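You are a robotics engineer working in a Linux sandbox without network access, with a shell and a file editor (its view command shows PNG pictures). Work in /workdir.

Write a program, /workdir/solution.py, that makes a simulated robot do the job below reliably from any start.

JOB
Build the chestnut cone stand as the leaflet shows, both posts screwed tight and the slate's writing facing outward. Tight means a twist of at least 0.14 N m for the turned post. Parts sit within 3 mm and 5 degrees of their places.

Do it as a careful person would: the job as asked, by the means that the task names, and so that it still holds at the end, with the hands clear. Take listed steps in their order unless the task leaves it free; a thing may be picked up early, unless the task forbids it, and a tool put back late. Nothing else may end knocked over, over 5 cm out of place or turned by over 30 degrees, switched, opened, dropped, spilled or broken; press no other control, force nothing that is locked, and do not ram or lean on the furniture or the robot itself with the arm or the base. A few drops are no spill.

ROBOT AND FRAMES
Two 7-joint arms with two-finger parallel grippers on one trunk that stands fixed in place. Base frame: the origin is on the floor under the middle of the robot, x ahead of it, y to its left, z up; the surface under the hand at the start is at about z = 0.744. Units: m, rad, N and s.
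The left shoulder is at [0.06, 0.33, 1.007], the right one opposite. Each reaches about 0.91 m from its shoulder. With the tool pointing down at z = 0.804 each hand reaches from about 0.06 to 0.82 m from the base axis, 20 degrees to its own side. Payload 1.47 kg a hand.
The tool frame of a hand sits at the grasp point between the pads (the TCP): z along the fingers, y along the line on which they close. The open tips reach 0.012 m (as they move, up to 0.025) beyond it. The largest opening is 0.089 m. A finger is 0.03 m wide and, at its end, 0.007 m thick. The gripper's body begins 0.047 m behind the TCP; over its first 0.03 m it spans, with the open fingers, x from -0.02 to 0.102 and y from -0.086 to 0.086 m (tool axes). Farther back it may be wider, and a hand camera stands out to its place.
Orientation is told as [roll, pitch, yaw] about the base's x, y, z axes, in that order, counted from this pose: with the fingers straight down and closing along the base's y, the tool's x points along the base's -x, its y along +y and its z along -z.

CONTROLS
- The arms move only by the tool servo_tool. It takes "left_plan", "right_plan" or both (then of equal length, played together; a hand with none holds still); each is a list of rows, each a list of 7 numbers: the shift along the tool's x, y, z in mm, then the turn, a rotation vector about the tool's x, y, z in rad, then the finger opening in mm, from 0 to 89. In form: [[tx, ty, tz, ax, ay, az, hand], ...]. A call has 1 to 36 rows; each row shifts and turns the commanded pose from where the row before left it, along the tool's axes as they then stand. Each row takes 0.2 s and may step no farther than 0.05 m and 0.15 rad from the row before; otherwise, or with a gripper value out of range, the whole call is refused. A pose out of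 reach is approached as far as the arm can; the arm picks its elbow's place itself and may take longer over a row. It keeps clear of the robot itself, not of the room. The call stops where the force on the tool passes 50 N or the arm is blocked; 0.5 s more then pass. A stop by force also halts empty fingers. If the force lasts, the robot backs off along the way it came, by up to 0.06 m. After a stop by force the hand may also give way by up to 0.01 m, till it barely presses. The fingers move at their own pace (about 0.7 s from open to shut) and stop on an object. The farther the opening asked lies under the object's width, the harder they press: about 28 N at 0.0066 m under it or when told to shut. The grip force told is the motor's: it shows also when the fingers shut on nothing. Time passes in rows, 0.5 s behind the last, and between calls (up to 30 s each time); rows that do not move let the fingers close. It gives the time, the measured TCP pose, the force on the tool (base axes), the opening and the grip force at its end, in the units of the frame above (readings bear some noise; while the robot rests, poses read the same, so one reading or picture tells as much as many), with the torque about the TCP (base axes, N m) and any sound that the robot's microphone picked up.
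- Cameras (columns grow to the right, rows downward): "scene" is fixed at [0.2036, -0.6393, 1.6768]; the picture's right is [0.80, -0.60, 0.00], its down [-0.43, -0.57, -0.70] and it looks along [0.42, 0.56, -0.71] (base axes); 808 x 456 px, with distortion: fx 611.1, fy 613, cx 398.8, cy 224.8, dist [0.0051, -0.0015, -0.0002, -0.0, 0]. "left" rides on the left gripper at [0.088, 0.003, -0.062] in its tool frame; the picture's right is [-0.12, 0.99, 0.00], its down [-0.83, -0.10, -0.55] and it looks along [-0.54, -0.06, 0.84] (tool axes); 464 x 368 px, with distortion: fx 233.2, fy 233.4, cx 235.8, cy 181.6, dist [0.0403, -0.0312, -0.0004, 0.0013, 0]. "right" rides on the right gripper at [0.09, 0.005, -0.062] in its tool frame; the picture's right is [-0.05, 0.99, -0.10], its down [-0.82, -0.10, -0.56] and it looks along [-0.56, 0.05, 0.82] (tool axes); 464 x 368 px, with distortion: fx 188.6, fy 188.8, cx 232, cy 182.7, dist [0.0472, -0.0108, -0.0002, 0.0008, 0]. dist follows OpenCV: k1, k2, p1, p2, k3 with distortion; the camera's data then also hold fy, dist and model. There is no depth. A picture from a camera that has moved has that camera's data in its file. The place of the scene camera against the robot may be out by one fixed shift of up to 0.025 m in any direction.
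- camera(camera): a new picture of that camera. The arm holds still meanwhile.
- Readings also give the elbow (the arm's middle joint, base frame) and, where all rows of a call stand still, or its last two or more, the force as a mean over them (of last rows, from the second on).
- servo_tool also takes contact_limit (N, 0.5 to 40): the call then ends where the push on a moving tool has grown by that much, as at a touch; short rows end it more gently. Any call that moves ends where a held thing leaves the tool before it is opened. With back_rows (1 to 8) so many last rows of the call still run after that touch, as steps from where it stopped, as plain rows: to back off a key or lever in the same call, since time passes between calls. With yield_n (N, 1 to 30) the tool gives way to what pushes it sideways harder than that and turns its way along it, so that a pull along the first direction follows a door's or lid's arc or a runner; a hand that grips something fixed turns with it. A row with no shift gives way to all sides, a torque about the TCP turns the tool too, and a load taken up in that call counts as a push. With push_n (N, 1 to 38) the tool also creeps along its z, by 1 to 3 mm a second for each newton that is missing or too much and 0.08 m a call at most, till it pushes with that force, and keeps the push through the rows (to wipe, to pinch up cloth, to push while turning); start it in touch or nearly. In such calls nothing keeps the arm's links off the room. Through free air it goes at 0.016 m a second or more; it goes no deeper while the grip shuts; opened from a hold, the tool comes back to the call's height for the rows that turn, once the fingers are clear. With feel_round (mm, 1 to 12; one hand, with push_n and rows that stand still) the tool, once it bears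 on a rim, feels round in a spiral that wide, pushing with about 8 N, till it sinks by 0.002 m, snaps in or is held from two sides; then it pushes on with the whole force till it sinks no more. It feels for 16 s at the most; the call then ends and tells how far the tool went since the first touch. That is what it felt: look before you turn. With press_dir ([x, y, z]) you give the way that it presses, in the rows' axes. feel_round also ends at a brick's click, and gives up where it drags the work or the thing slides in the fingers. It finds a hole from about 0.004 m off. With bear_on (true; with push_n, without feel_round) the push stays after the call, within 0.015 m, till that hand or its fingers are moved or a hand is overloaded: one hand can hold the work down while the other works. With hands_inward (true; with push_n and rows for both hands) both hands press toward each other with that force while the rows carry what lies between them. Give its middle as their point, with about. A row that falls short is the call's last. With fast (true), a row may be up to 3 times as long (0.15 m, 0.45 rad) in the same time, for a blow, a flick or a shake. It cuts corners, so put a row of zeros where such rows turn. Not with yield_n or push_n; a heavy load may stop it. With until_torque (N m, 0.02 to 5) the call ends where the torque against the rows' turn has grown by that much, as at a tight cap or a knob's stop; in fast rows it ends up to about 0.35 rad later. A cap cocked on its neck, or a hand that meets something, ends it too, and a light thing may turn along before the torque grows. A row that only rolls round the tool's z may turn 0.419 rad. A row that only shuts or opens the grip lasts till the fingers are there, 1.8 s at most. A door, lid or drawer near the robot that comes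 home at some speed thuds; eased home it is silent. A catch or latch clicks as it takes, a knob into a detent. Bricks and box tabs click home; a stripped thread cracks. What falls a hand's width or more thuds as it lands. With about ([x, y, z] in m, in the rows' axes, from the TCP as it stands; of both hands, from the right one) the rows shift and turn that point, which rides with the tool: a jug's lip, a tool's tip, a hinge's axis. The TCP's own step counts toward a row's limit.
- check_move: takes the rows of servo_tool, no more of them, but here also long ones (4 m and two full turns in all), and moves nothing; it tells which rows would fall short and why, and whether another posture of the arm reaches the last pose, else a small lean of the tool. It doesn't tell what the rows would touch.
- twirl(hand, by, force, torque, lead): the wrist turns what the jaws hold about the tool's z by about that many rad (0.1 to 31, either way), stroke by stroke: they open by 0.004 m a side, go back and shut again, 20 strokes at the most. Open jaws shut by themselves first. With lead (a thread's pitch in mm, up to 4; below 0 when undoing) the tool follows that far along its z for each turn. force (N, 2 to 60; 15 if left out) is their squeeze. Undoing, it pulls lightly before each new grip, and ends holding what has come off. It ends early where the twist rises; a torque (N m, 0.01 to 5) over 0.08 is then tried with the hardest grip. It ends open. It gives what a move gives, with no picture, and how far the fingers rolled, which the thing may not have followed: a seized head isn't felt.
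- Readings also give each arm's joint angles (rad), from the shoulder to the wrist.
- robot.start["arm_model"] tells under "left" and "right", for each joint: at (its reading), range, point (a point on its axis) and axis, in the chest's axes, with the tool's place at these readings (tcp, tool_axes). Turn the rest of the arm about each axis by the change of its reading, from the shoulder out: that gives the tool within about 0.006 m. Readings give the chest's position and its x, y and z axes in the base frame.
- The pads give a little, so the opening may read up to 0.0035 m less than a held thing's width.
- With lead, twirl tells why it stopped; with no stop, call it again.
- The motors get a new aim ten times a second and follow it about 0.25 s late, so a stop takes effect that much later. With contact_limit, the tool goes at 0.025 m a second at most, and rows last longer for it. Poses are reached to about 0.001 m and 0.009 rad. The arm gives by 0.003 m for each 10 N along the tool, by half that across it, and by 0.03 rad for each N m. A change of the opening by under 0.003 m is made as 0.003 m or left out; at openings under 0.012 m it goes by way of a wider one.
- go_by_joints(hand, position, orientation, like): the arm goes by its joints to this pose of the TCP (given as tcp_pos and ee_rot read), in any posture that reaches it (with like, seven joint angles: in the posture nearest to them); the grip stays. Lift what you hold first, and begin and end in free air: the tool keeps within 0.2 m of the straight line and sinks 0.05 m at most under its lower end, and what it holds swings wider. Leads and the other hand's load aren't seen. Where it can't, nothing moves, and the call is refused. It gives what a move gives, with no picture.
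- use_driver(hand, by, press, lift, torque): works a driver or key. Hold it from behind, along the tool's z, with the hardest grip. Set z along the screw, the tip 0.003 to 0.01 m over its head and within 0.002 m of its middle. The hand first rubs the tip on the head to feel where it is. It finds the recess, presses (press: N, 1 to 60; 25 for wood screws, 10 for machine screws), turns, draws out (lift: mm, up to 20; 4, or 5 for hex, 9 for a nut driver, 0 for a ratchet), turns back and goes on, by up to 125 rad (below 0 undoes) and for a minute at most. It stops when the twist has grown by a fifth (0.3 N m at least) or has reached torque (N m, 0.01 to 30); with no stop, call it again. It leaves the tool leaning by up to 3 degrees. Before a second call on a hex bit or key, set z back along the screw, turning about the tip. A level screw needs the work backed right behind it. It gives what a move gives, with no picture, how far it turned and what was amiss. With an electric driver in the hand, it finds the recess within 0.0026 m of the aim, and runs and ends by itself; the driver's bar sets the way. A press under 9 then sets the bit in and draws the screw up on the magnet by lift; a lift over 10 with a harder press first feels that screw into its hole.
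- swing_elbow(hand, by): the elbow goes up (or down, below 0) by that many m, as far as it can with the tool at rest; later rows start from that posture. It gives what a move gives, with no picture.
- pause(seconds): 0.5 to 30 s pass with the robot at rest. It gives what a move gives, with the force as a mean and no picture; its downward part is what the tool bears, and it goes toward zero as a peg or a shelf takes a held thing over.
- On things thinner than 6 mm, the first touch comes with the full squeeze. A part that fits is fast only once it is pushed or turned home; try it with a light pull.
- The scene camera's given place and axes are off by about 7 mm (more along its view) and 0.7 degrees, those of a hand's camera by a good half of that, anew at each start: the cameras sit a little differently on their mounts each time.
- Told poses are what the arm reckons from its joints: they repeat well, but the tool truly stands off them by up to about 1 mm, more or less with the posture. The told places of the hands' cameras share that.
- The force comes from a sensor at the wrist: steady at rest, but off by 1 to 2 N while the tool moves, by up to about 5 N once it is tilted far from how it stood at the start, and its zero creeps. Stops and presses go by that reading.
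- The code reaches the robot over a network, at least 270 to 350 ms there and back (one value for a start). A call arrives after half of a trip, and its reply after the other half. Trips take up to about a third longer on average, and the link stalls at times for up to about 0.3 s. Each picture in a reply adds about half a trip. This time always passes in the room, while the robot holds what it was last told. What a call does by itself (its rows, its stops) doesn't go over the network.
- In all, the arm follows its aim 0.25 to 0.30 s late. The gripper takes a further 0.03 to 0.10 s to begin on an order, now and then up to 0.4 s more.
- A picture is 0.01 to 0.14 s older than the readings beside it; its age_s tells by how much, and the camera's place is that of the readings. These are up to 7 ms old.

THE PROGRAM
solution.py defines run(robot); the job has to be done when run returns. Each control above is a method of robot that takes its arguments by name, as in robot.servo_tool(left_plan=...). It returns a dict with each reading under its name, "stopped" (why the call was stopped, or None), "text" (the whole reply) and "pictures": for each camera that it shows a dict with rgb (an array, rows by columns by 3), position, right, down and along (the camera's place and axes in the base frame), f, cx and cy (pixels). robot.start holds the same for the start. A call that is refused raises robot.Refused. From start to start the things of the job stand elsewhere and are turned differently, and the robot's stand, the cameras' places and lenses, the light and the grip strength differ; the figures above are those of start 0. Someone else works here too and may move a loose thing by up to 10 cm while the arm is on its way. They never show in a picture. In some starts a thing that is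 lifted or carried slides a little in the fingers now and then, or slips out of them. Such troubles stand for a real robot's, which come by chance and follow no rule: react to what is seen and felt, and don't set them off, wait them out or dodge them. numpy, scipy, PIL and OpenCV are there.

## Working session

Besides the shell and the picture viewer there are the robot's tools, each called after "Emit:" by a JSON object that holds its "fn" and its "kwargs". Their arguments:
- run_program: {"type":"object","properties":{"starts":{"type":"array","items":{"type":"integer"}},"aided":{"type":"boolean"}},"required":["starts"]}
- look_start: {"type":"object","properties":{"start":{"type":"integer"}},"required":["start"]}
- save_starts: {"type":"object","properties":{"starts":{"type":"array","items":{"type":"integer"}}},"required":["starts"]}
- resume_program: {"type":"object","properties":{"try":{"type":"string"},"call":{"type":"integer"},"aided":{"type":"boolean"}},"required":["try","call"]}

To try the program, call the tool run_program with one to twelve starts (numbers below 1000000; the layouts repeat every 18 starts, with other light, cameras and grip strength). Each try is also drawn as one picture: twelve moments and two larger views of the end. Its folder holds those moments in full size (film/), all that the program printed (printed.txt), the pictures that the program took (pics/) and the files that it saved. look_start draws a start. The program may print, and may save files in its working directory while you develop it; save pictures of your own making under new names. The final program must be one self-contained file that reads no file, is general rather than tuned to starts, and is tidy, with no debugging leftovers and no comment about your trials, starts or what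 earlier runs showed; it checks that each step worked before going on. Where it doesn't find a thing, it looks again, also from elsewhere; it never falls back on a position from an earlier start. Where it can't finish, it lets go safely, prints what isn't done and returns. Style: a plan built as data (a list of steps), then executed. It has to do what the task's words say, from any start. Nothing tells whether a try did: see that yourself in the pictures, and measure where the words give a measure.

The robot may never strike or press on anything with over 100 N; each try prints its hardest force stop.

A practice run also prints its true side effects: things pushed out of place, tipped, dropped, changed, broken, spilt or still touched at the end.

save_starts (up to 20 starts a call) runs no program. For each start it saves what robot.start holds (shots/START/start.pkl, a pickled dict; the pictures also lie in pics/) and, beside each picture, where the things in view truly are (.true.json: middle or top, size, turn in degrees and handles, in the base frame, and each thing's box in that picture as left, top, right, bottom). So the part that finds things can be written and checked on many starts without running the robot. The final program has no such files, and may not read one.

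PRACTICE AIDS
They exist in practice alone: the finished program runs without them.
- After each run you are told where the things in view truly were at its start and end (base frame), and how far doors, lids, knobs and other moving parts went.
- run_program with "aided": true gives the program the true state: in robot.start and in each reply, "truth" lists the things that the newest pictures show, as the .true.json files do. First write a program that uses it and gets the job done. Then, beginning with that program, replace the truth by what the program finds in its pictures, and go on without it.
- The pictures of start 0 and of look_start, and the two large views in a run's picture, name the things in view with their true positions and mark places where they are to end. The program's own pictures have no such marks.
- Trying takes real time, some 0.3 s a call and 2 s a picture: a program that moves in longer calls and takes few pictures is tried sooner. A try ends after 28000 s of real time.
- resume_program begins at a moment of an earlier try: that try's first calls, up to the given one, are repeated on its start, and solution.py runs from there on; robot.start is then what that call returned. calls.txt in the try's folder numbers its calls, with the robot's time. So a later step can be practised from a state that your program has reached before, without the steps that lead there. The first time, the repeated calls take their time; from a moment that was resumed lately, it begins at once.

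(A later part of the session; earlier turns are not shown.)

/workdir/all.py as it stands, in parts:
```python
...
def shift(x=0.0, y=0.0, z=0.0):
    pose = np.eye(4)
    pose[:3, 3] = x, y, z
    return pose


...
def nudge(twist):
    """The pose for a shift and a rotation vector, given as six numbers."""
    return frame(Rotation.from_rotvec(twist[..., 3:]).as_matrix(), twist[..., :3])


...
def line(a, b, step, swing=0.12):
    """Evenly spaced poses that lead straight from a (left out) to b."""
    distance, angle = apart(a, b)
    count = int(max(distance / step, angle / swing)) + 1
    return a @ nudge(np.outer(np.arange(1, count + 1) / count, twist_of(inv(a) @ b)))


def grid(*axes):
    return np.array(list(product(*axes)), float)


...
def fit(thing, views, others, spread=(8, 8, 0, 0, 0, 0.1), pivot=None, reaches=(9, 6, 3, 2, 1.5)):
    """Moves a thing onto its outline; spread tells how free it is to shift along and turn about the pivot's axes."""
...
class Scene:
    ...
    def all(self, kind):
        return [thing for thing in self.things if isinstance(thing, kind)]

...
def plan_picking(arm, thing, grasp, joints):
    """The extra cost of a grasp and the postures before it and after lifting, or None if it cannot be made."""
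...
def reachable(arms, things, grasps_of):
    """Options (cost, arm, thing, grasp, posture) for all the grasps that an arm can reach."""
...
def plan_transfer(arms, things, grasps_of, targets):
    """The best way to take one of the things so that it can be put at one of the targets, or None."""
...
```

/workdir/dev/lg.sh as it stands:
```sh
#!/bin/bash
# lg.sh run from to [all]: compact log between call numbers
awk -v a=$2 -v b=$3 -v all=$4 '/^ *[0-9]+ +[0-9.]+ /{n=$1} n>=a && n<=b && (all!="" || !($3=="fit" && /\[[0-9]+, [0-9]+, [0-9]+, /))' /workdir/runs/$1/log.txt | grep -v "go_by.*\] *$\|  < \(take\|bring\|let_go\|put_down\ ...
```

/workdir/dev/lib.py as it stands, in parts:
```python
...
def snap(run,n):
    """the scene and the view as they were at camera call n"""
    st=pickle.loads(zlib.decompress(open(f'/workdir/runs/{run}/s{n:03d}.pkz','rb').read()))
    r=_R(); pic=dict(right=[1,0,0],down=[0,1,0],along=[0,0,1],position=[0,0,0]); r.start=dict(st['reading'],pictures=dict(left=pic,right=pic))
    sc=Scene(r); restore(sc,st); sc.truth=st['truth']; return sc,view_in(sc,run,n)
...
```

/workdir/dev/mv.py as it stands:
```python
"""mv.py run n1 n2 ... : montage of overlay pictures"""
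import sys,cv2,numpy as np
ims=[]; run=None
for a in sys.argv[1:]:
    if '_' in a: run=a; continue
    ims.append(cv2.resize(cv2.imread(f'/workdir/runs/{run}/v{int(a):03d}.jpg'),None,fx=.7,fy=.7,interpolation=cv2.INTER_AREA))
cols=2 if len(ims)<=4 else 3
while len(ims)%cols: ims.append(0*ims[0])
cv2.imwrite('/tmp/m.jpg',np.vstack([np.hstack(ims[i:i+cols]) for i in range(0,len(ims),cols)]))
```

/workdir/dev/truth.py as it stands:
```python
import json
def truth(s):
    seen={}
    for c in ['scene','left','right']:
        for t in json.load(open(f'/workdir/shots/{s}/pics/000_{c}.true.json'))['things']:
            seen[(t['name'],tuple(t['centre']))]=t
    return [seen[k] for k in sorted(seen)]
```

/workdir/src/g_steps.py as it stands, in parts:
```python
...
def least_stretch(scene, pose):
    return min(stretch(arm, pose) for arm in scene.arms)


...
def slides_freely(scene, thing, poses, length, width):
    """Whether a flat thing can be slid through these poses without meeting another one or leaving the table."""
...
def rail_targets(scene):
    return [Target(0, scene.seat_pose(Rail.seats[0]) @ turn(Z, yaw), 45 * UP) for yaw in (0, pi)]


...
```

View /tmp/m.jpg

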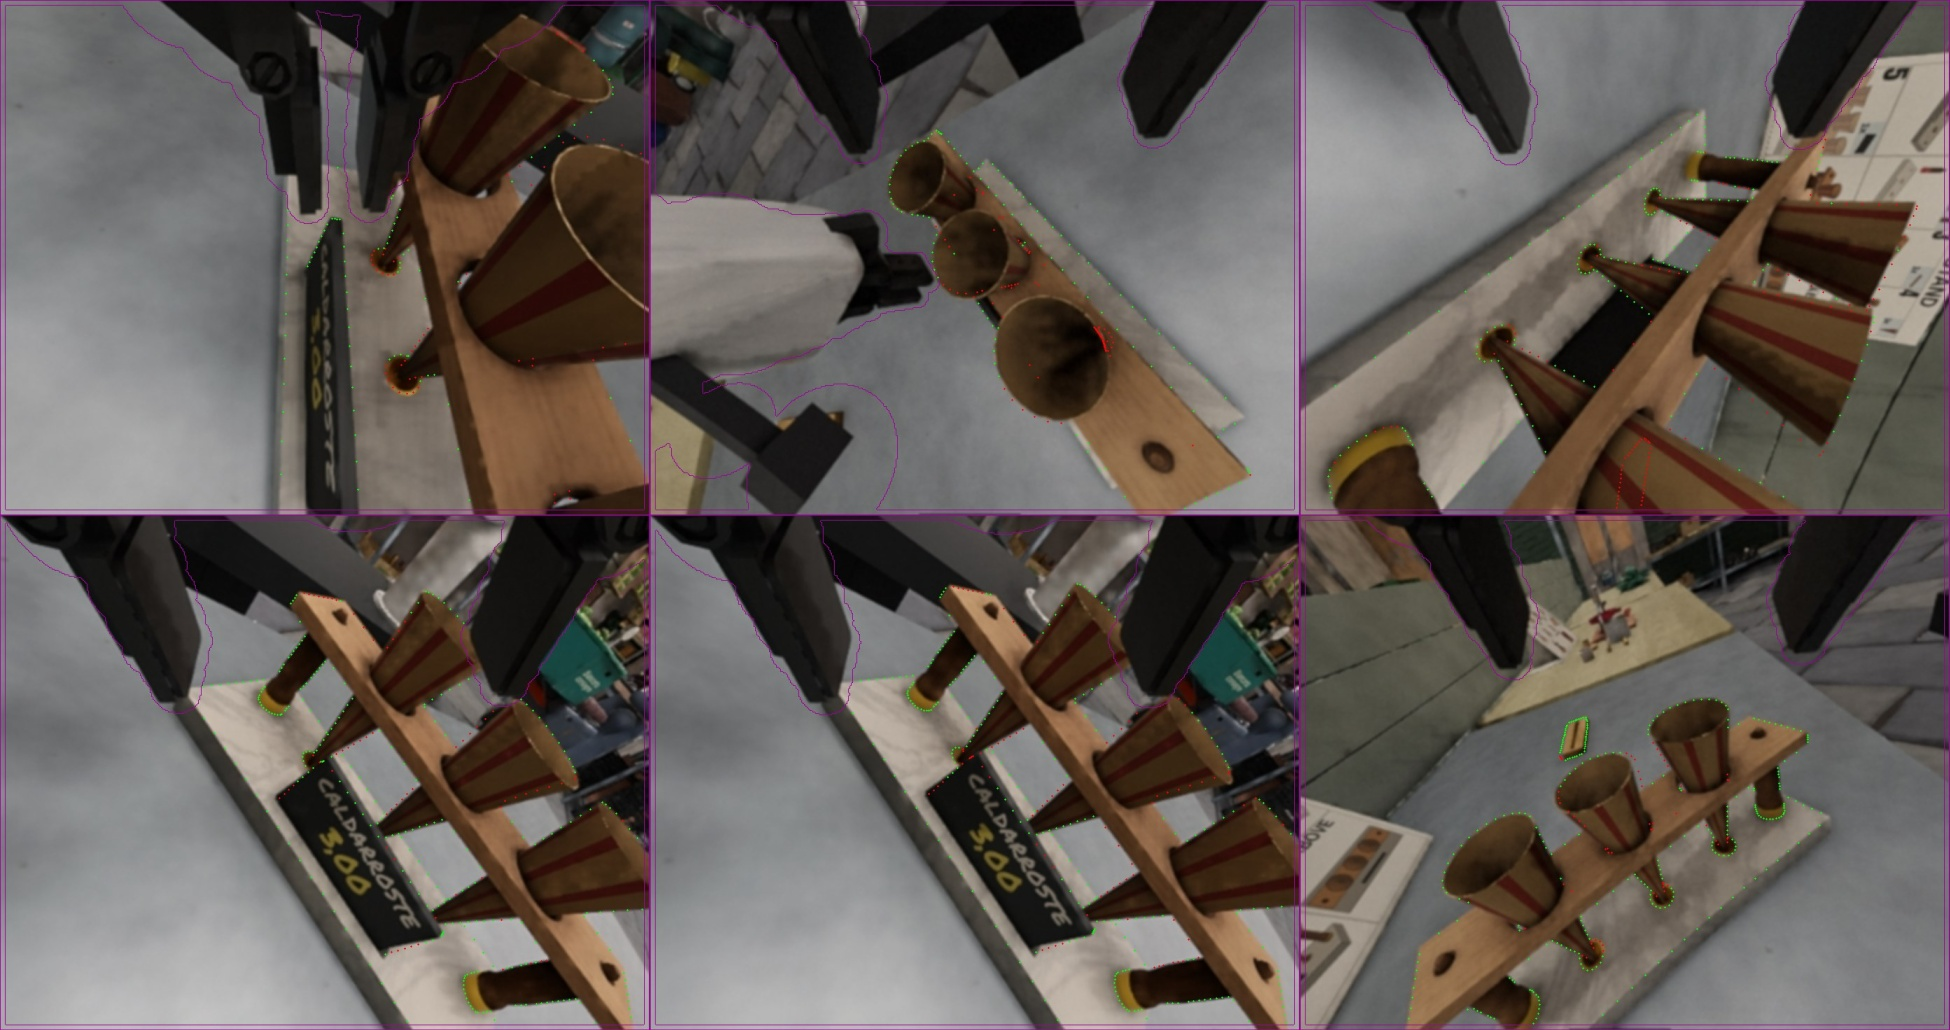

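```bash
cd /workdir && for s in 0 1 3 5 6 7 8 10 12 13; do echo "== $s"; awk '/STEP 8/{p=1} /STEP 9/{p=0} p' runs/020_start$s/log.txt | grep "fit slate@\|fit foot\|short of\|SEATED" | tail -n +2 | sed -e 's/ \+/ /g' -e 's/@\[[^]]*\]//' -e 's/\[ /[/g' | cut -d' ' -f4- ; done
```

```text
== 0
fit slate rpy[21. -0.2 -133. ] [297, 298] share 0.84/75 moved [0.4 0.5 0.4] 0.0° err [-0.11 0.47 0.9 ]
fit foot rpy[0. 0. -133.4] [297, 298] share 0.84/129 moved [-0.1 0.9 0. ] 0.2° err [-0.92 0.73 0.55]
short of [-0.7 -0.7 1. ]
fit foot rpy[0. 0. -133.4] [304, 305] share 0.89/116 moved [-0.2 -0. 0. ] 0.0° err [-1.12 0.69 0.55]
fit slate rpy[0.7 0.1 -133.4] [304, 305] share 0.90/50 moved [0.7 -1.3 -1. ] 0.8° err [0.1 0.23 -0.98]
SEATED slate True err [-0.65 1.56 0.02]
fit foot rpy[0. 0. -133.1] [310] share 0.89/69 moved [0.4 -0.5 0. ] 0.3° err [-0.73 0.2 0.55]
== 1
fit slate rpy[17.8 -0.2 -27.6] [324, 325] share 0.47/74 moved [-0.1 0. -0.5] 1.7° err [-0.96 -0.13 0.56]
fit foot rpy[0. 0. -27.2] [324, 325] share 0.84/134 moved [-0.7 -0.4 0. ] 0.1° err [-0.55 -0.91 0.38]
short of [-0.9 -0.2 1.8]
fit foot rpy[0. 0. -27.1] [331, 332] share 0.76/122 moved [-0.2 0.3 0. ] 0.1° err [-0.79 -0.61 0.38]
fit slate rpy[0.5 -0.2 -27.4] [331, 332] share 0.88/64 moved [-0. 0.6 -0.1] 0.7° err [-0.65 0.05 0.05]
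SEATED slate True err [-0.64 -0.51 0.18]
fit foot rpy[0. 0. -27.2] [337] share 0.96/68 moved [0.6 -0.5 -0. ] 0.0° err [-0.23 -1.16 0.38]
== 3
fit slate rpy[15.1 -0.1 -138.2] [367, 368] share 0.79/22 moved [0. -0.1 0.1] 0.1° err [-0.29 -0.3 -0.11]
fit foot rpy[0. 0. -138.] [367, 368] share 0.80/126 moved [0.1 -0. 0. ] 0.1° err [-0.09 0.23 -0.02]
short of [-0.6 0.1 1.7]
fit foot rpy[0. 0. -138.] [374, 375] share 0.78/123 moved [0.3 0.1 0. ] 0.0° err [0.17 0.36 -0.02]
fit slate rpy[-0.4 1.9 -137.3] [374, 375] share 0.82/47 moved [-0.5 0.3 1.4] 2.0° err [-0.29 1.4 1.42]
SEATED slate True err [0.19 1.1 0.04]
fit foot rpy[0. 0. -138.] [380] share 0.97/71 moved [0.1 0.5 0. ] 0.0° err [0.31 0.88 -0.02]
== 5
fit slate rpy[17.9 -0.3 -62.7] [357, 358] share 0.83/61 moved [0.4 -0.1 -0.2] 0.2° err [-0.5 -0.28 -0.34]
fit foot rpy[0. 0. -63.] [357, 358] share 0.95/116 moved [-0.9 -0.3 0. ] 0.1° err [-0.04 -1.09 0.68]
short of [0.8 -1.5 6.7]
fit slate rpy[18. -0.1 -62.6] [361, 362] share 0.84/29 moved [-0.2 -0.3 1. ] 0.1° err [0.87 -0.09 -1.13]
fit foot rpy[0. 0. -62.9] [361, 362] share 0.88/111 moved [0.4 0. 0. ] 0.1° err [0.39 -1.05 0.68]
short of [-0.8 -0.6 0.7]
fit foot rpy[0. 0. -63.] [368, 369] share 0.96/109 moved [-0.3 -0.2 0. ] 0.1° err [0.06 -1.24 0.68]
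fit slate rpy[-0.4 0.4 -62.8] [368, 369] share 0.88/65 moved [0. 0.3 -0.2] 0.6° err [-0.89 -0.27 0.13]
SEATED slate True err [-0.9 -0.53 0.31]
fit foot rpy[0. 0. -63.] [379] share 0.97/67 moved [0.4 -0.6 0. ] 0.0° err [0.49 -1.83 0.68]
== 6
fit slate rpy[15.1 0.1 52.1] [272, 273] share 0.80/23 moved [-0.1 -0.3 0.8] 0.1° err [-1.45 -0.98 -0.55]
fit foot rpy[0. 0. 51.8] [272, 273] share 0.87/134 moved [0.2 -0.1 0. ] 0.3° err [0.17 0.8 0.46]
short of [2.6 -0.2 7.9]
fit slate rpy[15.1 0. 51.7] [276, 277] share 0.40/13 moved [0. -0.1 0.3] 0.0° err [-1.93 -1.24 -3.82]
fit foot rpy[0. 0. 51.8] [276, 277] share 0.86/129 moved [-0. -0.1 0. ] 0.0° err [0.16 0.71 0.46]
short of [-0.6 -1. -0.2]
fit foot rpy[0. 0. 51.8] [283, 284] share 0.81/118 moved [0.1 0.1 0. ] 0.0° err [0.25 0.76 0.46]
fit slate rpy[0.5 -1.1 51.5] [283, 284] share 0.87/28 moved [-0.5 -0.3 -1. ] 1.3° err [-0.82 -0.3 0.4 ]
SEATED slate True err [-0.33 0.04 1.44]
fit foot rpy[0. 0. 51.8] [291] share 0.98/83 moved [-0.3 -0.1 0. ] 0.0° err [-0.04 0.67 0.46]
== 7
fit slate rpy[18. 0.3 -77.5] [408, 409] share 0.90/60 moved [0.4 0.3 -1.1] 0.1° err [0.37 -0.59 -0.29]
fit foot rpy[0. 0. -77.5] [408, 409] share 0.72/119 moved [0.9 -0.5 0. ] 0.1° err [0.84 -0.47 1.25]
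short of [-1.3 0.1 -0.4]
fit foot rpy[0. 0. -77.5] [415, 416] share 0.76/116 moved [-0.1 -0. 0. ] 0.0° err [0.77 -0.49 1.25]
fit slate rpy[-0.6 0.2 -77.7] [415, 416] share 0.86/35 moved [-0.4 -0. -1.9] 0.7° err [0.53 -1.13 -0.77]
SEATED slate True err [0.91 -1.09 1.11]
fit foot rpy[0. 0. -77.6] [421] share 0.97/70 moved [-0.8 0.4 0. ] 0.0° err [-0.05 -0.05 1.25]
== 8
fit slate rpy[18.2 0. -170.5] [296, 297] share 0.68/20 moved [-0. 0.1 0. ] 0.0° err [-0.49 -0.15 -0.8 ]
fit foot rpy[0. 0. -170.7] [296, 297] share 0.84/112 moved [0.1 0.5 0. ] 0.1° err [0.09 0.03 0.44]
short of [0.2 0.7 0.4]
fit foot rpy[0. 0. -170.8] [303, 304] share 0.82/104 moved [-0.2 0.9 0. ] 0.1° err [-0.1 0.95 0.44]
fit slate rpy[0.1 -0.4 -170.7] [303, 304] share 0.89/26 moved [-0.1 -0.7 -0.2] 0.4° err [-0.54 0.62 0.13]
SEATED slate True err [-0.48 1.31 0.36]
fit foot rpy[0. 0. -170.5] [313] share 0.92/70 moved [0.2 -0.8 0. ] 0.3° err [0.11 0.19 0.44]
== 10
fit slate rpy[18. -0.2 -10.8] [313, 314] share 0.88/63 moved [0.2 -0.2 0.6] 0.1° err [-0.29 0.04 -0.82]
fit foot rpy[0. 0. -11.] [313, 314] share 0.75/114 moved [0.7 -0.6 0. ] 0.1° err [0.93 0.07 0.54]
short of [-0.4 -0.1 0.1]
fit foot rpy[0. 0. -11.] [320, 321] share 0.75/104 moved [0.3 0. 0. ] 0.0° err [1.22 0.1 0.54]
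fit slate rpy[0.2 -0.3 -11.2] [320, 321] share 0.97/62 moved [0. 0.5 -2.2] 0.4° err [0.04 0.34 -1.41]
SEATED slate True err [0. -0.14 0.74]
fit foot rpy[0. 0. -10.9] [328] share 0.97/57 moved [-0.5 -0.3 0. ] 0.1° err [0.7 -0.22 0.54]
== 12
fit slate rpy[21.3 -2.4 148.2] [328, 329] share 0.88/63 moved [-0.4 -0.2 -0.4] 1.4° err [-0.87 -0.47 -0.13]
fit foot rpy[0. 0. 149.3] [328, 329] share 0.93/103 moved [-1.5 -0.4 0. ] 0.2° err [0.02 -0.89 0.48]
short of [0.6 1.5 4.1]
fit foot rpy[0. 0. 149.4] [335, 336] share 0.93/104 moved [0.2 0.6 0. ] 0.1° err [0.18 -0.28 0.48]
fit slate rpy[-1.3 0.3 149.5] [335, 336] share 0.89/70 moved [-0.8 -0.4 -1.5] 1.3° err [-0.13 -0.45 -0.52]
SEATED slate True err [0.66 -0.03 1.03]
fit foot rpy[0. 0. 149.3] [344] share 0.97/66 moved [-1. -0.1 0. ] 0.0° err [-0.85 -0.4 0.48]
== 13
fit slate rpy[17.8 0.2 37.1] [416, 417] share 0.81/40 moved [-0.5 -0.6 -0.1] 0.3° err [0.05 0.23 -2.4 ]
fit foot rpy[0. 0. 37.] [416, 417] share 0.64/112 moved [0. 1.4 0. ] 0.0° err [-0.32 -0.65 1.11]
short of [0.8 -1.2 3.7]
fit foot rpy[0. 0. 37.] [423, 424] share 0.59/95 moved [-0.1 -0.1 0. ] 0.0° err [-0.38 -0.73 1.11]
fit slate rpy[-0.5 1.8 36.5] [423, 424] share 0.91/32 moved [-1.1 -1.6 2.9] 1.9° err [-0.04 -1.12 -0.97]
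SEATED slate False err [-0.04 -1.12 -0.97]
fit foot rpy[0. 0. 36.9] [430, 436] share 0.97/133 moved [0.5 -0.2 0. ] 0.1° err [0.1 -0.91 1.11]
fit slate rpy[-0.5 3.8 36.6] [430, 436] share 0.81/46 moved [-1.4 -0.7 2.6] 3.8° err [0.06 -0.39 -1.28]
SEATED slate True err [1.48 0.31 -3.88]
fit foot rpy[0. 0. 37.] [438] share 0.93/55 moved [-0.1 -0.1 0. ] 0.1° err [0.04 -1.04 1.11]
```

```bash
cd /workdir && bash dev/lg.sh 020_start9 260 310 | grep -v "^ *[a-z ]*@.*\* err" ; python3 dev/mv.py 020_start9 283 287 290 293
```

```text
 260 fit cone@[530.4 -19.2 866.3] rpy[-0.1 -0.2 168.1] [259, 260] share 0.73/79 moved [-0.6 1. 0.2] 0.2° err [0.36 -0.17 0.99]
 260 SEATED cone True err [1.02 -1.25 0.83]
 260 STEP 7 set in the third cone
 264 r 1 -> [364.3 -612.6 1139.3] w68.7 g0.0 F[0. -0.3 0.1] 
 267 fit cone@[818.6 -333.1 766. ] rpy[-0. 80.2 64.8] [267] share 0.96/53 moved [0.3 1.1 0. ] 0.1° err [0.1 -0.27 0.54]
 268 r 1 -> [816.8 -286.7 832.5] w68.7 g0.0 F[-0.1 -0.6 0.4] 
 269 r 14c5 -> [833.6 -295.3 781.5] w68.7 g0.0 F[0.1 -0.3 0.6] 
 269 short of [0.2 0.3 1.2]
 270 r 1 -> [833.4 -295.2 781.2] w60.1 g0.0 F[-0.2 -0.3 0.5] 
 271 r 1 -> [833.4 -295.2 781.4] w58.4 g3.6 F[-0.1 -0.3 0.8] 
 272 r 1 -> [833.4 -295.5 781.6] w57.5 g13.3 F[0.1 0.7 2.2] 
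 273 r 8 -> [833.6 -295.1 840.9] w53.2 g0.1 F[0.3 -0.5 0.3] @8 the held thing left the tool
 274 r 1 -> [833.6 -295.1 840.9] w50.4 g0.0 F[0. -0.6 0.2] 
 275 r 1 -> [833.6 -295.1 840.9] w47.2 g0.1 F[-0.1 -0.4 0.2] 
 275 ! SETBACK in take the cone slipped out of the fingers
 275 STEP 7 set in the third cone
 275 > free_hands
 277 > Scene.relearn
 279 l 1 -> [423.9 282.9 1068. ] w88.8 g0.1 F[-0.1 -0.7 -0.1] 
 286 r 1 -> [428.8 -284.4 1067.3] w88.3 g0.0 F[-0.2 -0.2 0.5] 
 290 < Scene.relearn scale 1.017 table 747.2
 foot@[534.3 -5.8 771.6] rpy[0. 0. 168.1] err [1.34 -0.77 0.43]
 slate holder@[689.8 327.6 755.3] rpy[0. 0. -6.8] 
 cone@[885.6 -440.9 790.4] rpy[0. 80.2 -12.2] err [-9.96 11.33 24.95]
 290 > fetch_nearer
 291 r 1 -> [717.8 -285.3 1067.8] w61.6 g0.0 F[0. -0.6 0.5] 
 293 fit cone@[886.4 -444.2 790.4] rpy[0. 80.2 -12.1] [293] share 0.48/61 moved [0.7 -3.3 -0. ] 0.0° err [-9.21 8.02 24.95]
 293 ! SETBACK in take the cone is not where it was
 293 ! SETBACK in fetch_nearer the cone is not where it was
 293 STEP 7 set in the third cone
 293 > free_hands
 295 > Scene.relearn
 303 r 1 -> [428.3 -284.8 1067.4] w88.3 g0.0 F[0. -0.7 0.5] 
 307 < Scene.relearn scale 1.017 table 747.2
 foot@[534.4 -5.9 771.6] rpy[0. 0. 168.2] err [1.38 -0.91 0.43]
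 slate holder@[689.8 327.6 755.3] rpy[0. 0. -6.8] 
 cone@[885.6 -440.9 790.4] rpy[0. 80.2 -12.2] err [-9.96 11.33 24.95]
 307 > fetch_nearer
 308 r 1 -> [718.2 -284.8 1067.7] w61.6 g0.1 F[-0.3 -0.5 0.5] 
 310 fit cone@[886.5 -444.4 790.4] rpy[-0. 80.2 -12.2] [310] share 0.48/61 moved [0.9 -3.4 -0. ] 0.0° err [-9.08 7.88 24.95]
 310 ! SETBACK in take the cone is not where it was
 310 ! SETBACK in fetch_nearer the cone is not where it was
 310 STEP 7 set in the third cone
 310 > free_hands
```

```bash
cd /workdir && bash dev/lg.sh 020_start11 39 63; bash dev/lg.sh 020_start11 193 243
```

```text
 39 scale 1.043 table 734.1
 foot@[704. -44.6 759.1] rpy[0. 0. -93.3] err [0.04 0.36 0.75]
 rail@[817.6 -80.5 740.3] rpy[0. 0. 85.2] err [-0.36 -0.45 0.32]
 slate holder@[735.4 379.6 742.4] rpy[0. 0. 3.3] err [1.35 0.64 0.41]
 slate@[735.4 379.6 771.6] rpy[0. 0. 3.3]* err [1.35 0.64 0.61]
 cone@[730.6 305.9 753.4] rpy[0. 80.2 -3.2] err [-0.93 0.09 -0.17]
 cone@[724. 215.6 753.4] rpy[-0. 80.2 -11.9] err [-1.1 0.79 -0.17]
 cone@[709.6 -374.8 753.4] rpy[0. 80.2 97.8] err [-0.67 -0.15 -0.17]
 post@[608.3 44.9 746.9] rpy[-180. 89.4 -101.4] err [0.59 0.39 -0.15]
 post@[523.6 -129.2 746.9] rpy[-180. 89.4 -46.9] err [-0.51 -0.07 -0.15]
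 39 STEP 1 bring the foot into reach
 44 r 1 -> [762.5 -48.1 826.6] w0.0 g19.5 F[0.3 0.1 -0.4] 
 46 r 19c5 -> [777.3 -48.5 773.7] w0.0 g19.2 F[0.4 0.4 -0.3] 
 46 short of [-0.4 0.4 0. ]
 47 r 6c25 -> [765.9 -50.2 777.3] w0.0 g19.2 F[10.6 -0.7 0. ] 
 47 short of [5.2 -2.3 3.6]
 48 r 8 -> [747. -47.6 845.8] w0.0 g19.3 F[0.4 0.1 -0.4] 
 49 r 1 -> [747.1 -47.6 845.4] w88.8 g0.0 F[0.4 0.1 -0.5] 
 52 fit foot@[696.1 -45.5 759.1] rpy[0. 0. -93.7] [50, 52] share 0.94/184 moved [-2.5 1.8 0. ] 0.5° err [0.07 -0.45 0.75]
 52 STEP 1 bring the foot into reach
 55 r 1 -> [683.7 -240.6 827.9] w0.0 g19.5 F[-0.2 0.4 -0.2] 
 57 r 19c5 -> [683.6 -240.4 772.8] w0.0 g19.5 F[0.1 0. 0. ] 
 57 short of [0. -0. -0.4]
 58 r 16c25 -> [688.1 -204. 772.5] w0.0 g19.5 F[-1.3 -9.8 1.2] 
 58 short of [1.5 -10.5 -0.7]
 59 r 8 -> [686. -201.1 848.3] w0.0 g19.1 F[0. -0.1 -0.3] 
 60 r 1 -> [686.1 -201.1 848.5] w88.8 g0.1 F[-0.1 -0.1 -0.1] 
 63 fit foot@[698.7 -12.6 759.1] rpy[0. 0. -93.9] [61, 63] share 0.99/147 moved [-1.2 2.6 0. ] 0.2° err [-0.26 0.39 0.75]
 63 STEP 2 screw in the first post
 193 fit post@[724.5 137.4 811.4] rpy[0.1 -0. -93.9] [193] share 0.90/60 moved [0.1 0.3 0.2] 0.1° err [0.51 0.37 -1. ]
 193 SEATED post True err [0.41 0.09 -1.19]
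 193 STEP 4 lay the rail on the posts
 193 > slide_rail
 196 r 1 -> [364.1 -612.2 1139.4] w58.8 g0.2 F[0.4 0.2 -0.1] 
 199 fit rail@[817. -81.4 740.3] rpy[0. 0. 85.1] [199] share 0.87/95 moved [-0.6 -1. 0. ] 0.1° err [-0.97 -1.45 0.32]
 200 r 1 -> [790.4 -37.2 813.9] w58.8 g0.0 F[0.6 -0.2 -0.4] 
 201 r 14c5 -> [815.5 -39.4 765.7] w58.8 g0.1 F[0.5 0.1 0.3] 
 201 short of [-0.4 0.1 1. ]
 202 r 1 -> [815.4 -39.4 765.5] w46.0 g0.1 F[0.3 0.1 0. ] 
 203 r 1 -> [815.5 -39.3 765.6] w43.2 g0.6 F[0.6 0. 0.1] 
 204 r 1 -> [815.7 -39.5 766.1] w40.8 g23.6 F[-0.3 -0.6 1.5] 
 205 r 11c15.0 -> [811.7 -65.9 767.1] w39.6 g0.8 F[0.9 0.5 0.6] @7 the held thing left the tool
 206 r 1 -> [811.5 -66. 767. ] w58.8 g0.1 F[0.4 0.1 -0.1] 
 207 r 6 -> [785.6 -62. 815. ] w58.8 g0.0 F[0.5 -0.4 -0.5] 
 210 r 1 -> [728.2 -64.4 861. ] w88.8 g0.0 F[0.8 -0.3 -0.3] 
 211 fit rail@[808.2 -107.3 740.3] rpy[0. 0. 83.2] [208, 211] share 0.95/186 moved [-0.9 0.9 0. ] 3.0° err [0.24 -0.29 0.32]
 211 < slide_rail 
 211 > slide_rail
 212 r 1 -> [728.2 -64.4 861. ] w58.8 g0.1 F[0.8 -0.2 -0.4] 
 214 fit rail@[807.3 -107.8 740.3] rpy[0. 0. 83.2] [214] share 0.89/95 moved [-0.9 -0.5 0. ] 0.0° err [-0.68 -0.82 0.32]
 215 r 1 -> [782.1 -62.8 813.8] w58.8 g0.0 F[0.4 -0.3 -0.3] 
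 216 r 14c5 -> [807.8 -66. 766.1] w58.8 g0.0 F[0.6 -0.1 -0.4] 
 216 short of [0.3 -0.2 1.4]
 217 r 1 -> [807.6 -65.9 765.9] w45.6 g0.1 F[0.6 -0.3 -0.3] 
 218 r 1 -> [807.6 -65.8 766. ] w42.8 g0.1 F[0.6 0. 0. ] 
 219 r 1 -> [807.8 -65.9 766.6] w40.8 g22.9 F[0.1 -0.4 1.8] 
 220 r 11c15.0 -> [799.9 -94.7 766.3] w40.0 g0.5 F[0.7 -0.1 0.2] @7 the held thing left the tool
 221 r 1 -> [799.7 -94.6 766. ] w58.8 g0.1 F[0.4 -0.1 0. ] 
 222 r 6 -> [773.9 -92.3 815.1] w58.8 g0.1 F[0.6 0.3 -0.3] 
 228 l 1 -> [706.2 -82.8 862. ] w88.8 g0.2 F[0. 0.1 0.6] 
 229 fit rail@[797. -135.5 740.3] rpy[0. 0. 84.1] [223, 229] share 0.93/192 moved [-2.6 -0.7 0. ] 0.9° err [-0. -0.53 0.32]
 229 < slide_rail 
 229 > slide_rail
 229 ! SETBACK in slide_rail the rail cannot be brought into reach
 229 STEP 4 lay the rail on the posts
 229 > free_hands
 231 > Scene.relearn
 239 r 1 -> [429.7 -278.5 1053.4] w88.8 g0.2 F[0.5 0. -0.1] 
 243 < Scene.relearn scale 1.043 table 734.1
 foot@[698.4 -12.8 759.1] rpy[0. 0. -93.9] err [-0.56 0.17 0.75]
 rail@[797. -135.5 740.3] rpy[0. 0. 84.1] err [-0. -0.53 0.32]
 slate holder@[735.4 379.6 742.4] rpy[0. 0. 3.3] 
 slate@[735.4 379.6 771.6] rpy[0. 0. 3.3]* err [1.35 0.64 0.61]
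 cone@[730.6 305.9 753.4] rpy[0. 80.2 -3.2] err [-0.93 0.09 -0.17]
 cone@[724. 215.6 753.4] rpy[-0. 80.2 -11.9] err [-1.1 0.79 -0.17]
 cone@[709.6 -374.8 753.4] rpy[0. 80.2 97.8] err [-0.67 -0.15 -0.17]
 post@[724.4 137. 811.2] rpy[0. 0. -93.9]* err [0.41 -0.02 -1.19]
 post@[703.7 -164.8 811.2] rpy[0. 0. -93.9]* err [-0.32 0.22 -1.19]
 243 > slide_rail
 243 ! SETBACK in slide_rail the rail cannot be brought into reach
 243 STEP 4 lay the rail on the posts
 243 > free_hands
```

View /tmp/m.jpg

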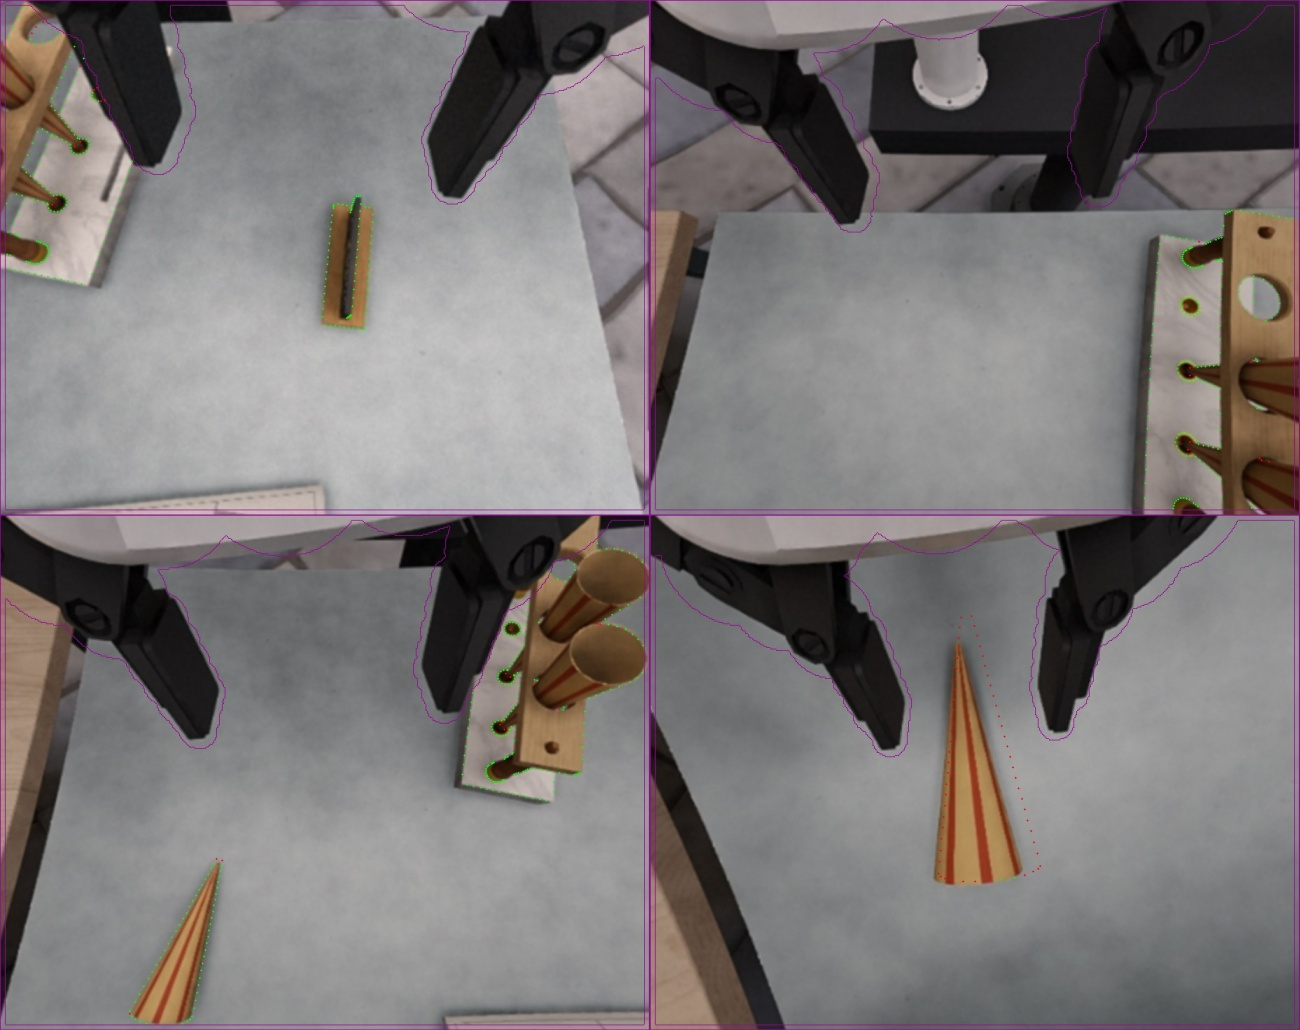

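```bash
cd /workdir && cat dev/lib.py dev/ed.py dev/mk.sh; wc -l dev/mock.py; bash dev/lg.sh 020_start9 290 290 all | grep "fit cone"
```

```text
import glob,sys,pickle,time,re
sys.path.insert(0,'/workdir/dev')
exec(compile(''.join(open(f).read() for f in sorted(glob.glob('/workdir/src/*.py'))),'/workdir/all.py','exec'))
open('/workdir/all.py','w').write(''.join(open(f).read() for f in sorted(glob.glob('/workdir/src/*.py'))))
np.set_printoptions(precision=2,suppress=True,linewidth=200)
KIND={'marble foot':(Foot,16),'holed rail':(Rail,6),'paper cone':(Cone,80),'turned post':(Post,51.5),'price slate':(Slate,30),'slate holder':(Holder,8)}
def truth_err(thing,truth):
    c=[(t,KIND[t['name']][1]) for t in truth if t['name'] in KIND and KIND[t['name']][0] is type(thing)]
    if not c: return None
    t,h=min(c,key=lambda c:norm(thing.point(0,0,c[1])-1000*np.array(c[0]['centre'])))
    e=thing.point(0,0,h)-1000*np.array(t['centre'])
    ax=thing.pose[:3,2] if type(thing) in (Cone,Post) else thing.pose[:3,0]
    a=np.degrees(np.arctan2(ax[1],ax[0]))-t['yaw']+(90 if type(thing) is Cone else 0)
    per=180 if type(thing) in (Rail,Holder,Slate) else 360
    return np.r_[e,(a+per/2)%per-per/2]
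def draw(view,things,k=3):
    im=cv2.resize(view.rgb[...,::-1].clip(0,255).astype(np.uint8),None,fx=k,fy=k,interpolation=cv2.INTER_CUBIC)
    m=cv2.resize((view.screen<5e3).astype(np.uint8),None,fx=k,fy=k,interpolation=cv2.INTER_NEAREST)
    cv2.drawContours(im,cv2.findContours(m,cv2.RETR_LIST,cv2.CHAIN_APPROX_NONE)[0],-1,(255,0,255),1)
    for t in things:
        m=view.match(t,things,3)
        if not m: continue
        for p,f,o in zip(view.pixels(t,m.points),m.found,m.offset):
            cv2.circle(im,np.round((p+.5)*k-.5).astype(int).tolist(),1+(k>2),(0,255,0) if f and abs(o)<1.6 else (0,0,255),-1)
    return im
def load_views(s):
    log=pickle.load(open(f'/workdir/runs/013_start{s}/log.pkl','rb')); cams={}; out=[]; truth={}
    for e in log:
        h=e['hand']; r=e['reading']
        for t in r['truth']: truth[(t['name'],tuple(t['centre']))]=t
        T=frame(Rotation.from_euler('xyz',r[h+'_ee_rot']).as_matrix(),1000*np.array(r[h+'_tcp_pos']))@DOWN
        if e['tag']=='start': cams[h]=Camera(e['pic'],T); continue
        b=hand_balls(89); v=View(e['pic'],cams[h],place(T,b[:,:3]),b[:,3]); v.tag=e['tag']; v.hand=h; out.append(v)
    return out,list(truth.values()),cams
import zlib
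class _R:
    class Refused(Exception): pass
def snap(run,n):
    """the scene and the view as they were at camera call n"""
    st=pickle.loads(zlib.decompress(open(f'/workdir/runs/{run}/s{n:03d}.pkz','rb').read()))
    r=_R(); pic=dict(right=[1,0,0],down=[0,1,0],along=[0,0,1],position=[0,0,0]); r.start=dict(st['reading'],pictures=dict(left=pic,right=pic))
    sc=Scene(r); restore(sc,st); sc.truth=st['truth']; return sc,view_in(sc,run,n)
def restore(sc,st):
    sc.things=[globals()[k](1) for k,_ in st['things']]
    for t,(_,d) in zip(sc.things,st['things']):
        t.__dict__.update(d); t.base=None if d['base'] is None else sc.things[d['base']]
        if t.base: t.seat=next((s for s in t.seats if np.allclose(s,t.seat,atol=6)),t.seat)
    if sc.things: sc.foot=sc.things[0]
    sc.room.__dict__.update(st['room'])
    for a,d in zip(sc.arms,st['arms']):
        a.camera.__dict__.update(d['camera']); a.opening,a.aim,a.hold=d['opening'],d['aim'],d['hold']; a.held=None if d['held'] is None else sc.things[d['held']]
def view_in(sc,run,n):
    st=pickle.loads(zlib.decompress(open(f'/workdir/runs/{run}/s{n:03d}.pkz','rb').read()))
    link=sc.arms[0].link; keep=link.reading; link.reading=st['reading']; a=[a for a in sc.arms if a.name==st['hand']][0]
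    link.robot.camera=lambda camera:dict(pictures={camera:st['pic']}); v=a.look(); link.reading=keep; v.n=n; v.truth=st['truth']; v.arm=a; return v
def show(views,things,out='/tmp/m.jpg',cols=3,k=2,sc=0.62):
    ims=[cv2.resize(draw(v,t,k)[::-1,::-1],None,fx=sc,fy=sc,interpolation=cv2.INTER_AREA) for v,t in zip(views,things if isinstance(things[0],list) else [things]*len(views))]
    while len(ims)%cols: ims.append(0*ims[0])
    cv2.imwrite(out,np.vstack([np.hstack(ims[i:i+cols]) for i in range(0,len(ims),cols)]))
class F:
    def __init__(s,n):
        import glob; s.p=glob.glob(f'/workdir/src/{n}_*.py')[0] if len(n)==1 else n; s.t=open(s.p).read()
    def __enter__(s): return s
    def __exit__(s,e,*a):
        if not e: open(s.p,'w').write(s.t)
    def r(s,a,b):
        assert s.t.count(a)==1,(s.p,s.t.count(a),a); s.t=s.t.replace(a,b)
    def between(s,a,b,new):
        i=s.t.index(a); j=s.t.index(b,i+1) if b else len(s.t); s.t=s.t[:i]+new+s.t[j:]
cd /workdir/dev; export OMP_NUM_THREADS=1; n=$#; h=$(( (n+1)/2 )); timeout 560 python3 mock.py ${@:1:$h} > /tmp/m1.txt 2>&1 & [ $n -gt 1 ] && timeout 560 python3 mock.py ${@:$((h+1))} > /tmp/m2.txt 2>&1; wait; cat /tmp/m1.txt; [ $n -gt 1 ] && cat /tmp/m2.txt
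81 dev/mock.py
 290 fit cone@[886.9 -449.8 766. ] rpy[0. 80.2 -12.2] [280, 283, 287, 290] share 0.78/62 moved [8.3 -2.3 0. ] 3.8° err [-8.69 2.4 0.54]
 290 fit cone@[902.7 -456.1 766. ] rpy[-0. 80.2 141. ] [280, 283, 287, 290] share 0.40/63 moved [-2.5 4.7 0. ] 3.0° err [42.29 -20.77 0.54]
 290 fit cone@[393. -700.5 766. ] rpy[0. 80.2 -175.5] [280, 283, 287, 290] share 0.70/51 moved [11.5 -9. -0. ] 11.5° err [-463.04 -250.97 0.54]
 290 fit cone@[885.6 -440.9 790.4] rpy[0. 80.2 -12.2] [280, 283, 287, 290] share 0.92/58 moved [-8.9 2.7 0. ] 3.8° err [-9.96 11.33 24.95]
 290 fit cone@[904.4 -448.6 790.4] rpy[0. 80.2 140.9] [280, 283, 287, 290] share 0.39/57 moved [-0.8 4.2 0. ] 3.1° err [43.93 -13.3 24.95]
 290 fit cone@[904.9 -444.5 790.4] rpy[0. 80.2 -178.3] [280, 283, 287, 290] share 0.39/52 moved [-0.6 -0.7 0. ] 6.3° err [48.95 4.1 24.95]
 290 fit cone@[477.6 5. 835.5] rpy[11.5 -20.9 166. ] [280, 283, 287, 290] share 0.21/79 moved [26. 8.9 -30.7] 23.7° err [-60.29 21.81 -28.15]
 290 fit cone@[891.5 -452. 763.7] rpy[140. 89.9 124.5] [280, 283, 287, 290] share 0.81/62 moved [13. -4.4 -2.3] 9.9° err [-4.05 1.48 1.73]
 290 fit cone@[910.2 -458. 769.5] rpy[2. 87.7 145.4] [280, 283, 287, 290] share 0.39/55 moved [5. 2.8 3.5] 7.5° err [50.52 -22.13 6.68]
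 290 fit cone@[394.3 -698.6 767.5] rpy[72.3 89.5 -93.9] [280, 283, 287, 290] share 0.70/48 moved [12.8 -7.1 1.6] 9.9° err [-461.98 -245.8 5.5 ]
 290 fit cone@[891. -446.7 778.2] rpy[-7.5 82.1 -20.5] [280, 283, 287, 290] share 0.97/59 moved [-3.6 -3.1 -12.2] 3.7° err [-4.67 5.78 13.41]
 290 fit cone@[900.3 -447.5 786.9] rpy[1. 89.8 145.1] [280, 283, 287, 290] share 0.40/55 moved [-4.9 5.3 -3.5] 9.6° err [40.74 -11.46 24.85]
 290 fit cone@[905.9 -444.4 791.4] rpy[15. 83.2 -162.4] [280, 283, 287, 290] share 0.38/50 moved [0.4 -0.6 1. ] 6.4° err [50.08 4.47 27.04]
```

```bash
cd /workdir/dev && cat mock.py && cat > t18.py <<'E'
from lib import *
sc,v=snap('020_start11',229)
rail=sc.all(Rail)[0]; fit(rail,[v],sc.things)
start,pivot=rail.pose,shift(*rail.centre); print(rail.centre, sc.room.back[[100,130,160]], sc.room.front[[0,10,20,30,100,130,160]])
grips = sorted(reachable(sc.arms, [rail], rail_web_grasps), key=lambda option: option[0]); print(len(grips))
grips = [(option, picking) for option in grips if (picking := plan_picking(*option[1:]))]; print(len(grips))
moves = grid(range(-240, 21, 15), range(-300, 301, 25), [0], [0], [0], radians(range(-45, 46, 9)))
ends = pivot @ nudge(moves) @ inv(pivot) @ start
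n=0
for m,end in zip(moves,ends):
    if least_stretch(sc,end)<790 and slides_freely(sc, rail, line(start, end, 10, 0.06), 330, 58):
        rail.pose=shift(10)@end; o=plan_transfer(sc.arms, [rail], rail_grasps, rail_targets(sc)); rail.pose=start
        print(m[[0,1,5]],round(least_stretch(sc,end)),o and round(o.grasp.cost,2), end=' | '); n+=1
        if n>50: break
E
OMP_NUM_THREADS=1 python3 t18.py; python3 mv.py 020_start11 229 243
```

```text
"""kinematic dry run of the plan on true layouts (no vision)"""
import lib
from lib import *
from truth import truth
import traceback
class Mock:
    class Refused(Exception): pass
    def __init__(s, n):
        s.start = pickle.load(open(f'/workdir/shots/{n}/start.pkl','rb')); s.r=dict(s.start); s.k={'left':Kinematics(1),'right':Kinematics(-1)}; s.n=0
    def setq(s,h,q):
        T=s.k[h].tool(np.array(q)); s.r[h+'_joint angles']=list(q); s.r[h+'_tcp_pos']=T[:3,3]/1000; s.r[h+'_ee_rot']=Rotation.from_matrix((T@DOWN)[:3,:3]).as_euler('xyz'); s.n+=1
    def go_by_joints(s,hand,position,orientation,like):
        s.r['clock']+=abs(np.array(like)-s.r[hand+'_joint angles']).max()+1; s.setq(hand,like); return dict(s.r)
    def servo_tool(s,left_plan=None,right_plan=None,**k):
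        for h,rows in (('left',left_plan),('right',right_plan)):
            if not rows: continue
            rows=np.array(rows); assert len(rows)<=36 and norm(rows[:,:3],axis=1).max()<50 and norm(rows[:,3:6],axis=1).max()<.15
            q=np.array(s.r[h+'_joint angles']); T=s.k[h].tool(q); P=[]
            for r in rows: T=T@nudge(r[:6]); P.append(T)
            p=s.k[h].track(q,P)
            if p is not None: s.setq(h,p[-1])
            s.r[h+'_gripper_width']=max(rows[-1,6],s.w.get(h,0))/1000; s.r[h+'_finger_force']=20*(rows[-1,6]<s.w.get(h,0)); s.r['clock']+=.2*len(rows)+.9
            if rows[-1,6]>s.w.get(h,0): s.w[h]=0
        return dict(s.r)
    def twirl(s,hand,**k): s.w[hand]=0; s.r[hand+'_gripper_width']=.034; s.r['clock']+=100; return dict(s.r,stopped='twist')
    def pause(s,**k): return dict(s.r)
def build(sc,n,rng=None):
    tr=truth(n); tf=[t for t in tr if 'foot' in t['name']][0]; k=tf['size'][0]/.34; z=tf['foot_top_z'][0]*1000
    sc.room.table=z; sc.things=[]
    for name in ('marble foot','holed rail','price slate','paper cone','turned post'):
      for t in tr:
        if t['name']!=name: continue
        K,h=KIND[name]; K=Holder if K is Slate else K; th=K(k); yaw=radians(t['yaw']-(90 if K is Cone else 0))
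        th.pose=shift(0,0,z)@turn(Z,yaw)@th.sized(K.rests[0]); d=1000*np.array(t['centre'])-th.point(0,0,h); th.pose=shift(d[0],d[1],0)@th.pose; sc.things.append(th)
        if K is Holder: s=Slate(k); s.base,s.seat=th,th.groove; sc.things.append(s)
    sc.foot=sc.things[0]; r=sc.things[1]; xm=place(r.pose,grid([-165,165],[-29,29],[0])*k)[:,0].max()
    sc.room.back=np.where(abs(TABLE_Y-r.centre[1])<330,xm+45,1000.); sc.room.front[:]=320
TOP=1
def dry(n,tweak=None,verbose=True):
    m=Mock(n); m.w={}; sc=Scene(m); build(sc,n); out=[]
    if tweak: tweak(sc)
    lib.Arm.look=lambda s:None; lib.Scene.confirm=lambda *a:0; lib.check_hold=lambda *a,**k:None; lib.writing_on=lambda sc,sl,side:(sc.inspect(sl,side*sl.pose[:3,1],.8),TOP*(side<0) if sl.base is None else 1*(side<0))[1]
    lib.fit=lambda *a,**k:(1,50); lib.agreement=lambda *a,**k:(1,50)
    def gf(arm,th,w):
        m.w[arm.name]=w; arm.grip(w-5); z=arm.pose[:3,2]; g=inv(th.pose)@arm.pose
        out.append('%s:%s(t%d g%d)'%(arm.name[0].upper(),th.name[:2],np.degrees(np.arccos(min(1,-z[2]))),g[0 if th.name in ('rail','slate') else 2,3]))
    lib.grasp_firmly=gf
    if not hasattr(lib,'_lg'): lib._lg=lib.let_go
    def lg(arm,*a,**k):
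        th=arm.held; out.append('>t%d c%d%.0s'%(np.degrees(np.arccos(min(1,-arm.pose[2,2]))),min(99,gap(arm.obstacles(),*arm.body(arm.joints,hand_balls(release_opening(th,arm.width))))),(arm.pose@arm.hold)[2,3]-sc.room.table)); return lib._lg(arm,*a,**k)
    lib.let_go=lg
    if not hasattr(lib,'_ps'): lib._ps=lib.plan_slide
    def ps(sc,r):
        t,e=lib._ps(sc,r); out.append('slide%s%d,%d°'%(t.arm.name[0],*(np.array(apart(r.pose,e))*[1,57.3]))); return t,e
    lib.plan_slide=ps
    if not hasattr(lib,'_face'): lib._face=Scene.face; lib._rs=lib.right_slate
    def face(s,th,*a,**k):
        r=lib._face(s,th,*a,**k)
        if 'lower' in k and (not r or th.name=='slate'):
            if r: e=(r.pose@r.camera.gaze)[:3,3]-th.centre+k['lower']*UP; l=e@s.foot.pose[:3,:3]; out.append('{%d/%d/%d}'%(norm(e),np.degrees(np.arccos(e[2]/norm(e))),np.degrees(np.arctan2(l[1],l[0]))))
            else: out.append('{NOWATCH}')
        return r
    Scene.face=face
    def rs(sc,arm):
        c=lambda T:gap(arm.obstacles(*sc.all(Slate)),place(T,hand_balls(13)[:,:3]),hand_balls(13)[:,3]).min(); sw=arm.sweep
        out.append('>lean%d c%d'%(np.degrees(np.arccos((arm.pose@arm.hold)[2,2])),c(arm.pose))); arm.sweep=lambda P:(out.append('c%d'%c(P)),sw(P)); lib._rs(sc,arm); del arm.sweep
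    lib.right_slate=rs
    if not hasattr(lib,'_lr'): lib._lr=Arm.low_road
    def lr(s,p,o):
        r=lib._lr(s,p,o); out.append('h%d%s'%(r[0][:,2,3].max()-sc.room.table,'!' if r[0] is p else '')); return r
    Arm.low_road=lr
    clear_hands(sc); t0=time.time(); f0=sc.foot.pose; ok=True
    for st in PLAN[1:]:
        t=time.time()
        try: st.done(sc) or st.action(sc)
        except Setback as e: out.append('FAIL %s: %s %s'%(st.name,e,[f.name for f in traceback.extract_tb(e.__traceback__)][1:])); ok=False; break
        if time.time()-t>4: out.append('[%.0fs]'%(time.time()-t))
    if verbose or not ok: print(n,'cpu %.0f clock %.0f pull %d'%(time.time()-t0,m.r['clock'],apart(f0,sc.foot.pose)[0]),' '.join(out),flush=True)
    return sc
if __name__=='__main__':
    for n in map(int,sys.argv[1:]): dry(n)
[ 797.6  -134.81  740.32] [964. 876. 876.] [280. 280. 280. 280. 244. 292. 292.]
20
4
[ -30. -300.    0.] 715 None | [ -30. -275.    0.] 712 None | [ -15. -300.    0.] 730 None | [ -15.   -300.      0.16] 730 None | [ -15. -275.    0.] 727 None | [ -15. -250.    0.] 725 None | [ -15. -225.    0.] 723 None | [ -15. -200.    0.] 723 None | [ -15. -175.    0.] 723 None | [ -15. -150.    0.] 724 None | [ -15. -125.    0.] 726 None | [ -15. -100.    0.] 729 1.28 | [-15. -75.   0.] 733 1.53 | [   0.   -300.     -0.16] 745 None | [   0. -300.    0.] 745 None | [   0.   -300.      0.16] 745 None | [   0.   -275.     -0.16] 742 None | [   0. -275.    0.] 742 None | [   0.   -275.      0.16] 742 None | [   0.   -250.     -0.16] 740 None | [   0. -250.    0.] 740 None | [   0.   -250.      0.16] 740 None | [   0.   -225.     -0.16] 738 None | [   0. -225.    0.] 738 None | [   0.   -225.      0.16] 738 None | [   0. -200.    0.] 738 None | [   0.   -200.      0.16] 738 None | [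   0. -175.    0.] 738 None | [   0.   -175.      0.16] 738 None | [   0. -150.    0.] 739 None | [   0.   -150.      0.16] 739 None | [   0. -125.    0.] 741 None | [   0. -100.    0.] 744 None | [  0. -75.   0.] 747 None | [  0. -50.   0.] 752 None | [  0. -25.   0.] 757 None | [0. 0. 0.] 763 None | [ 0. 25.  0.] 770 None | [ 0. 50.  0.] 777 None | [ 0. 75.  0.] 786 None | [  15. -300.    0.] 760 None | [  15.   -300.      0.16] 760 None | [  15.   -300.      0.31] 760 None | [  15. -275.    0.] 757 None | [  15.   -275.      0.16] 757 None | [  15.   -275.      0.31] 757 None | [  15. -250.    0.] 755 None | [  15.   -250.      0.16] 755 None | [  15. -225.    0.] 753 None | [  15.   -225.      0.16] 753 None | [  15. -200.    0.] 753 None | 
```

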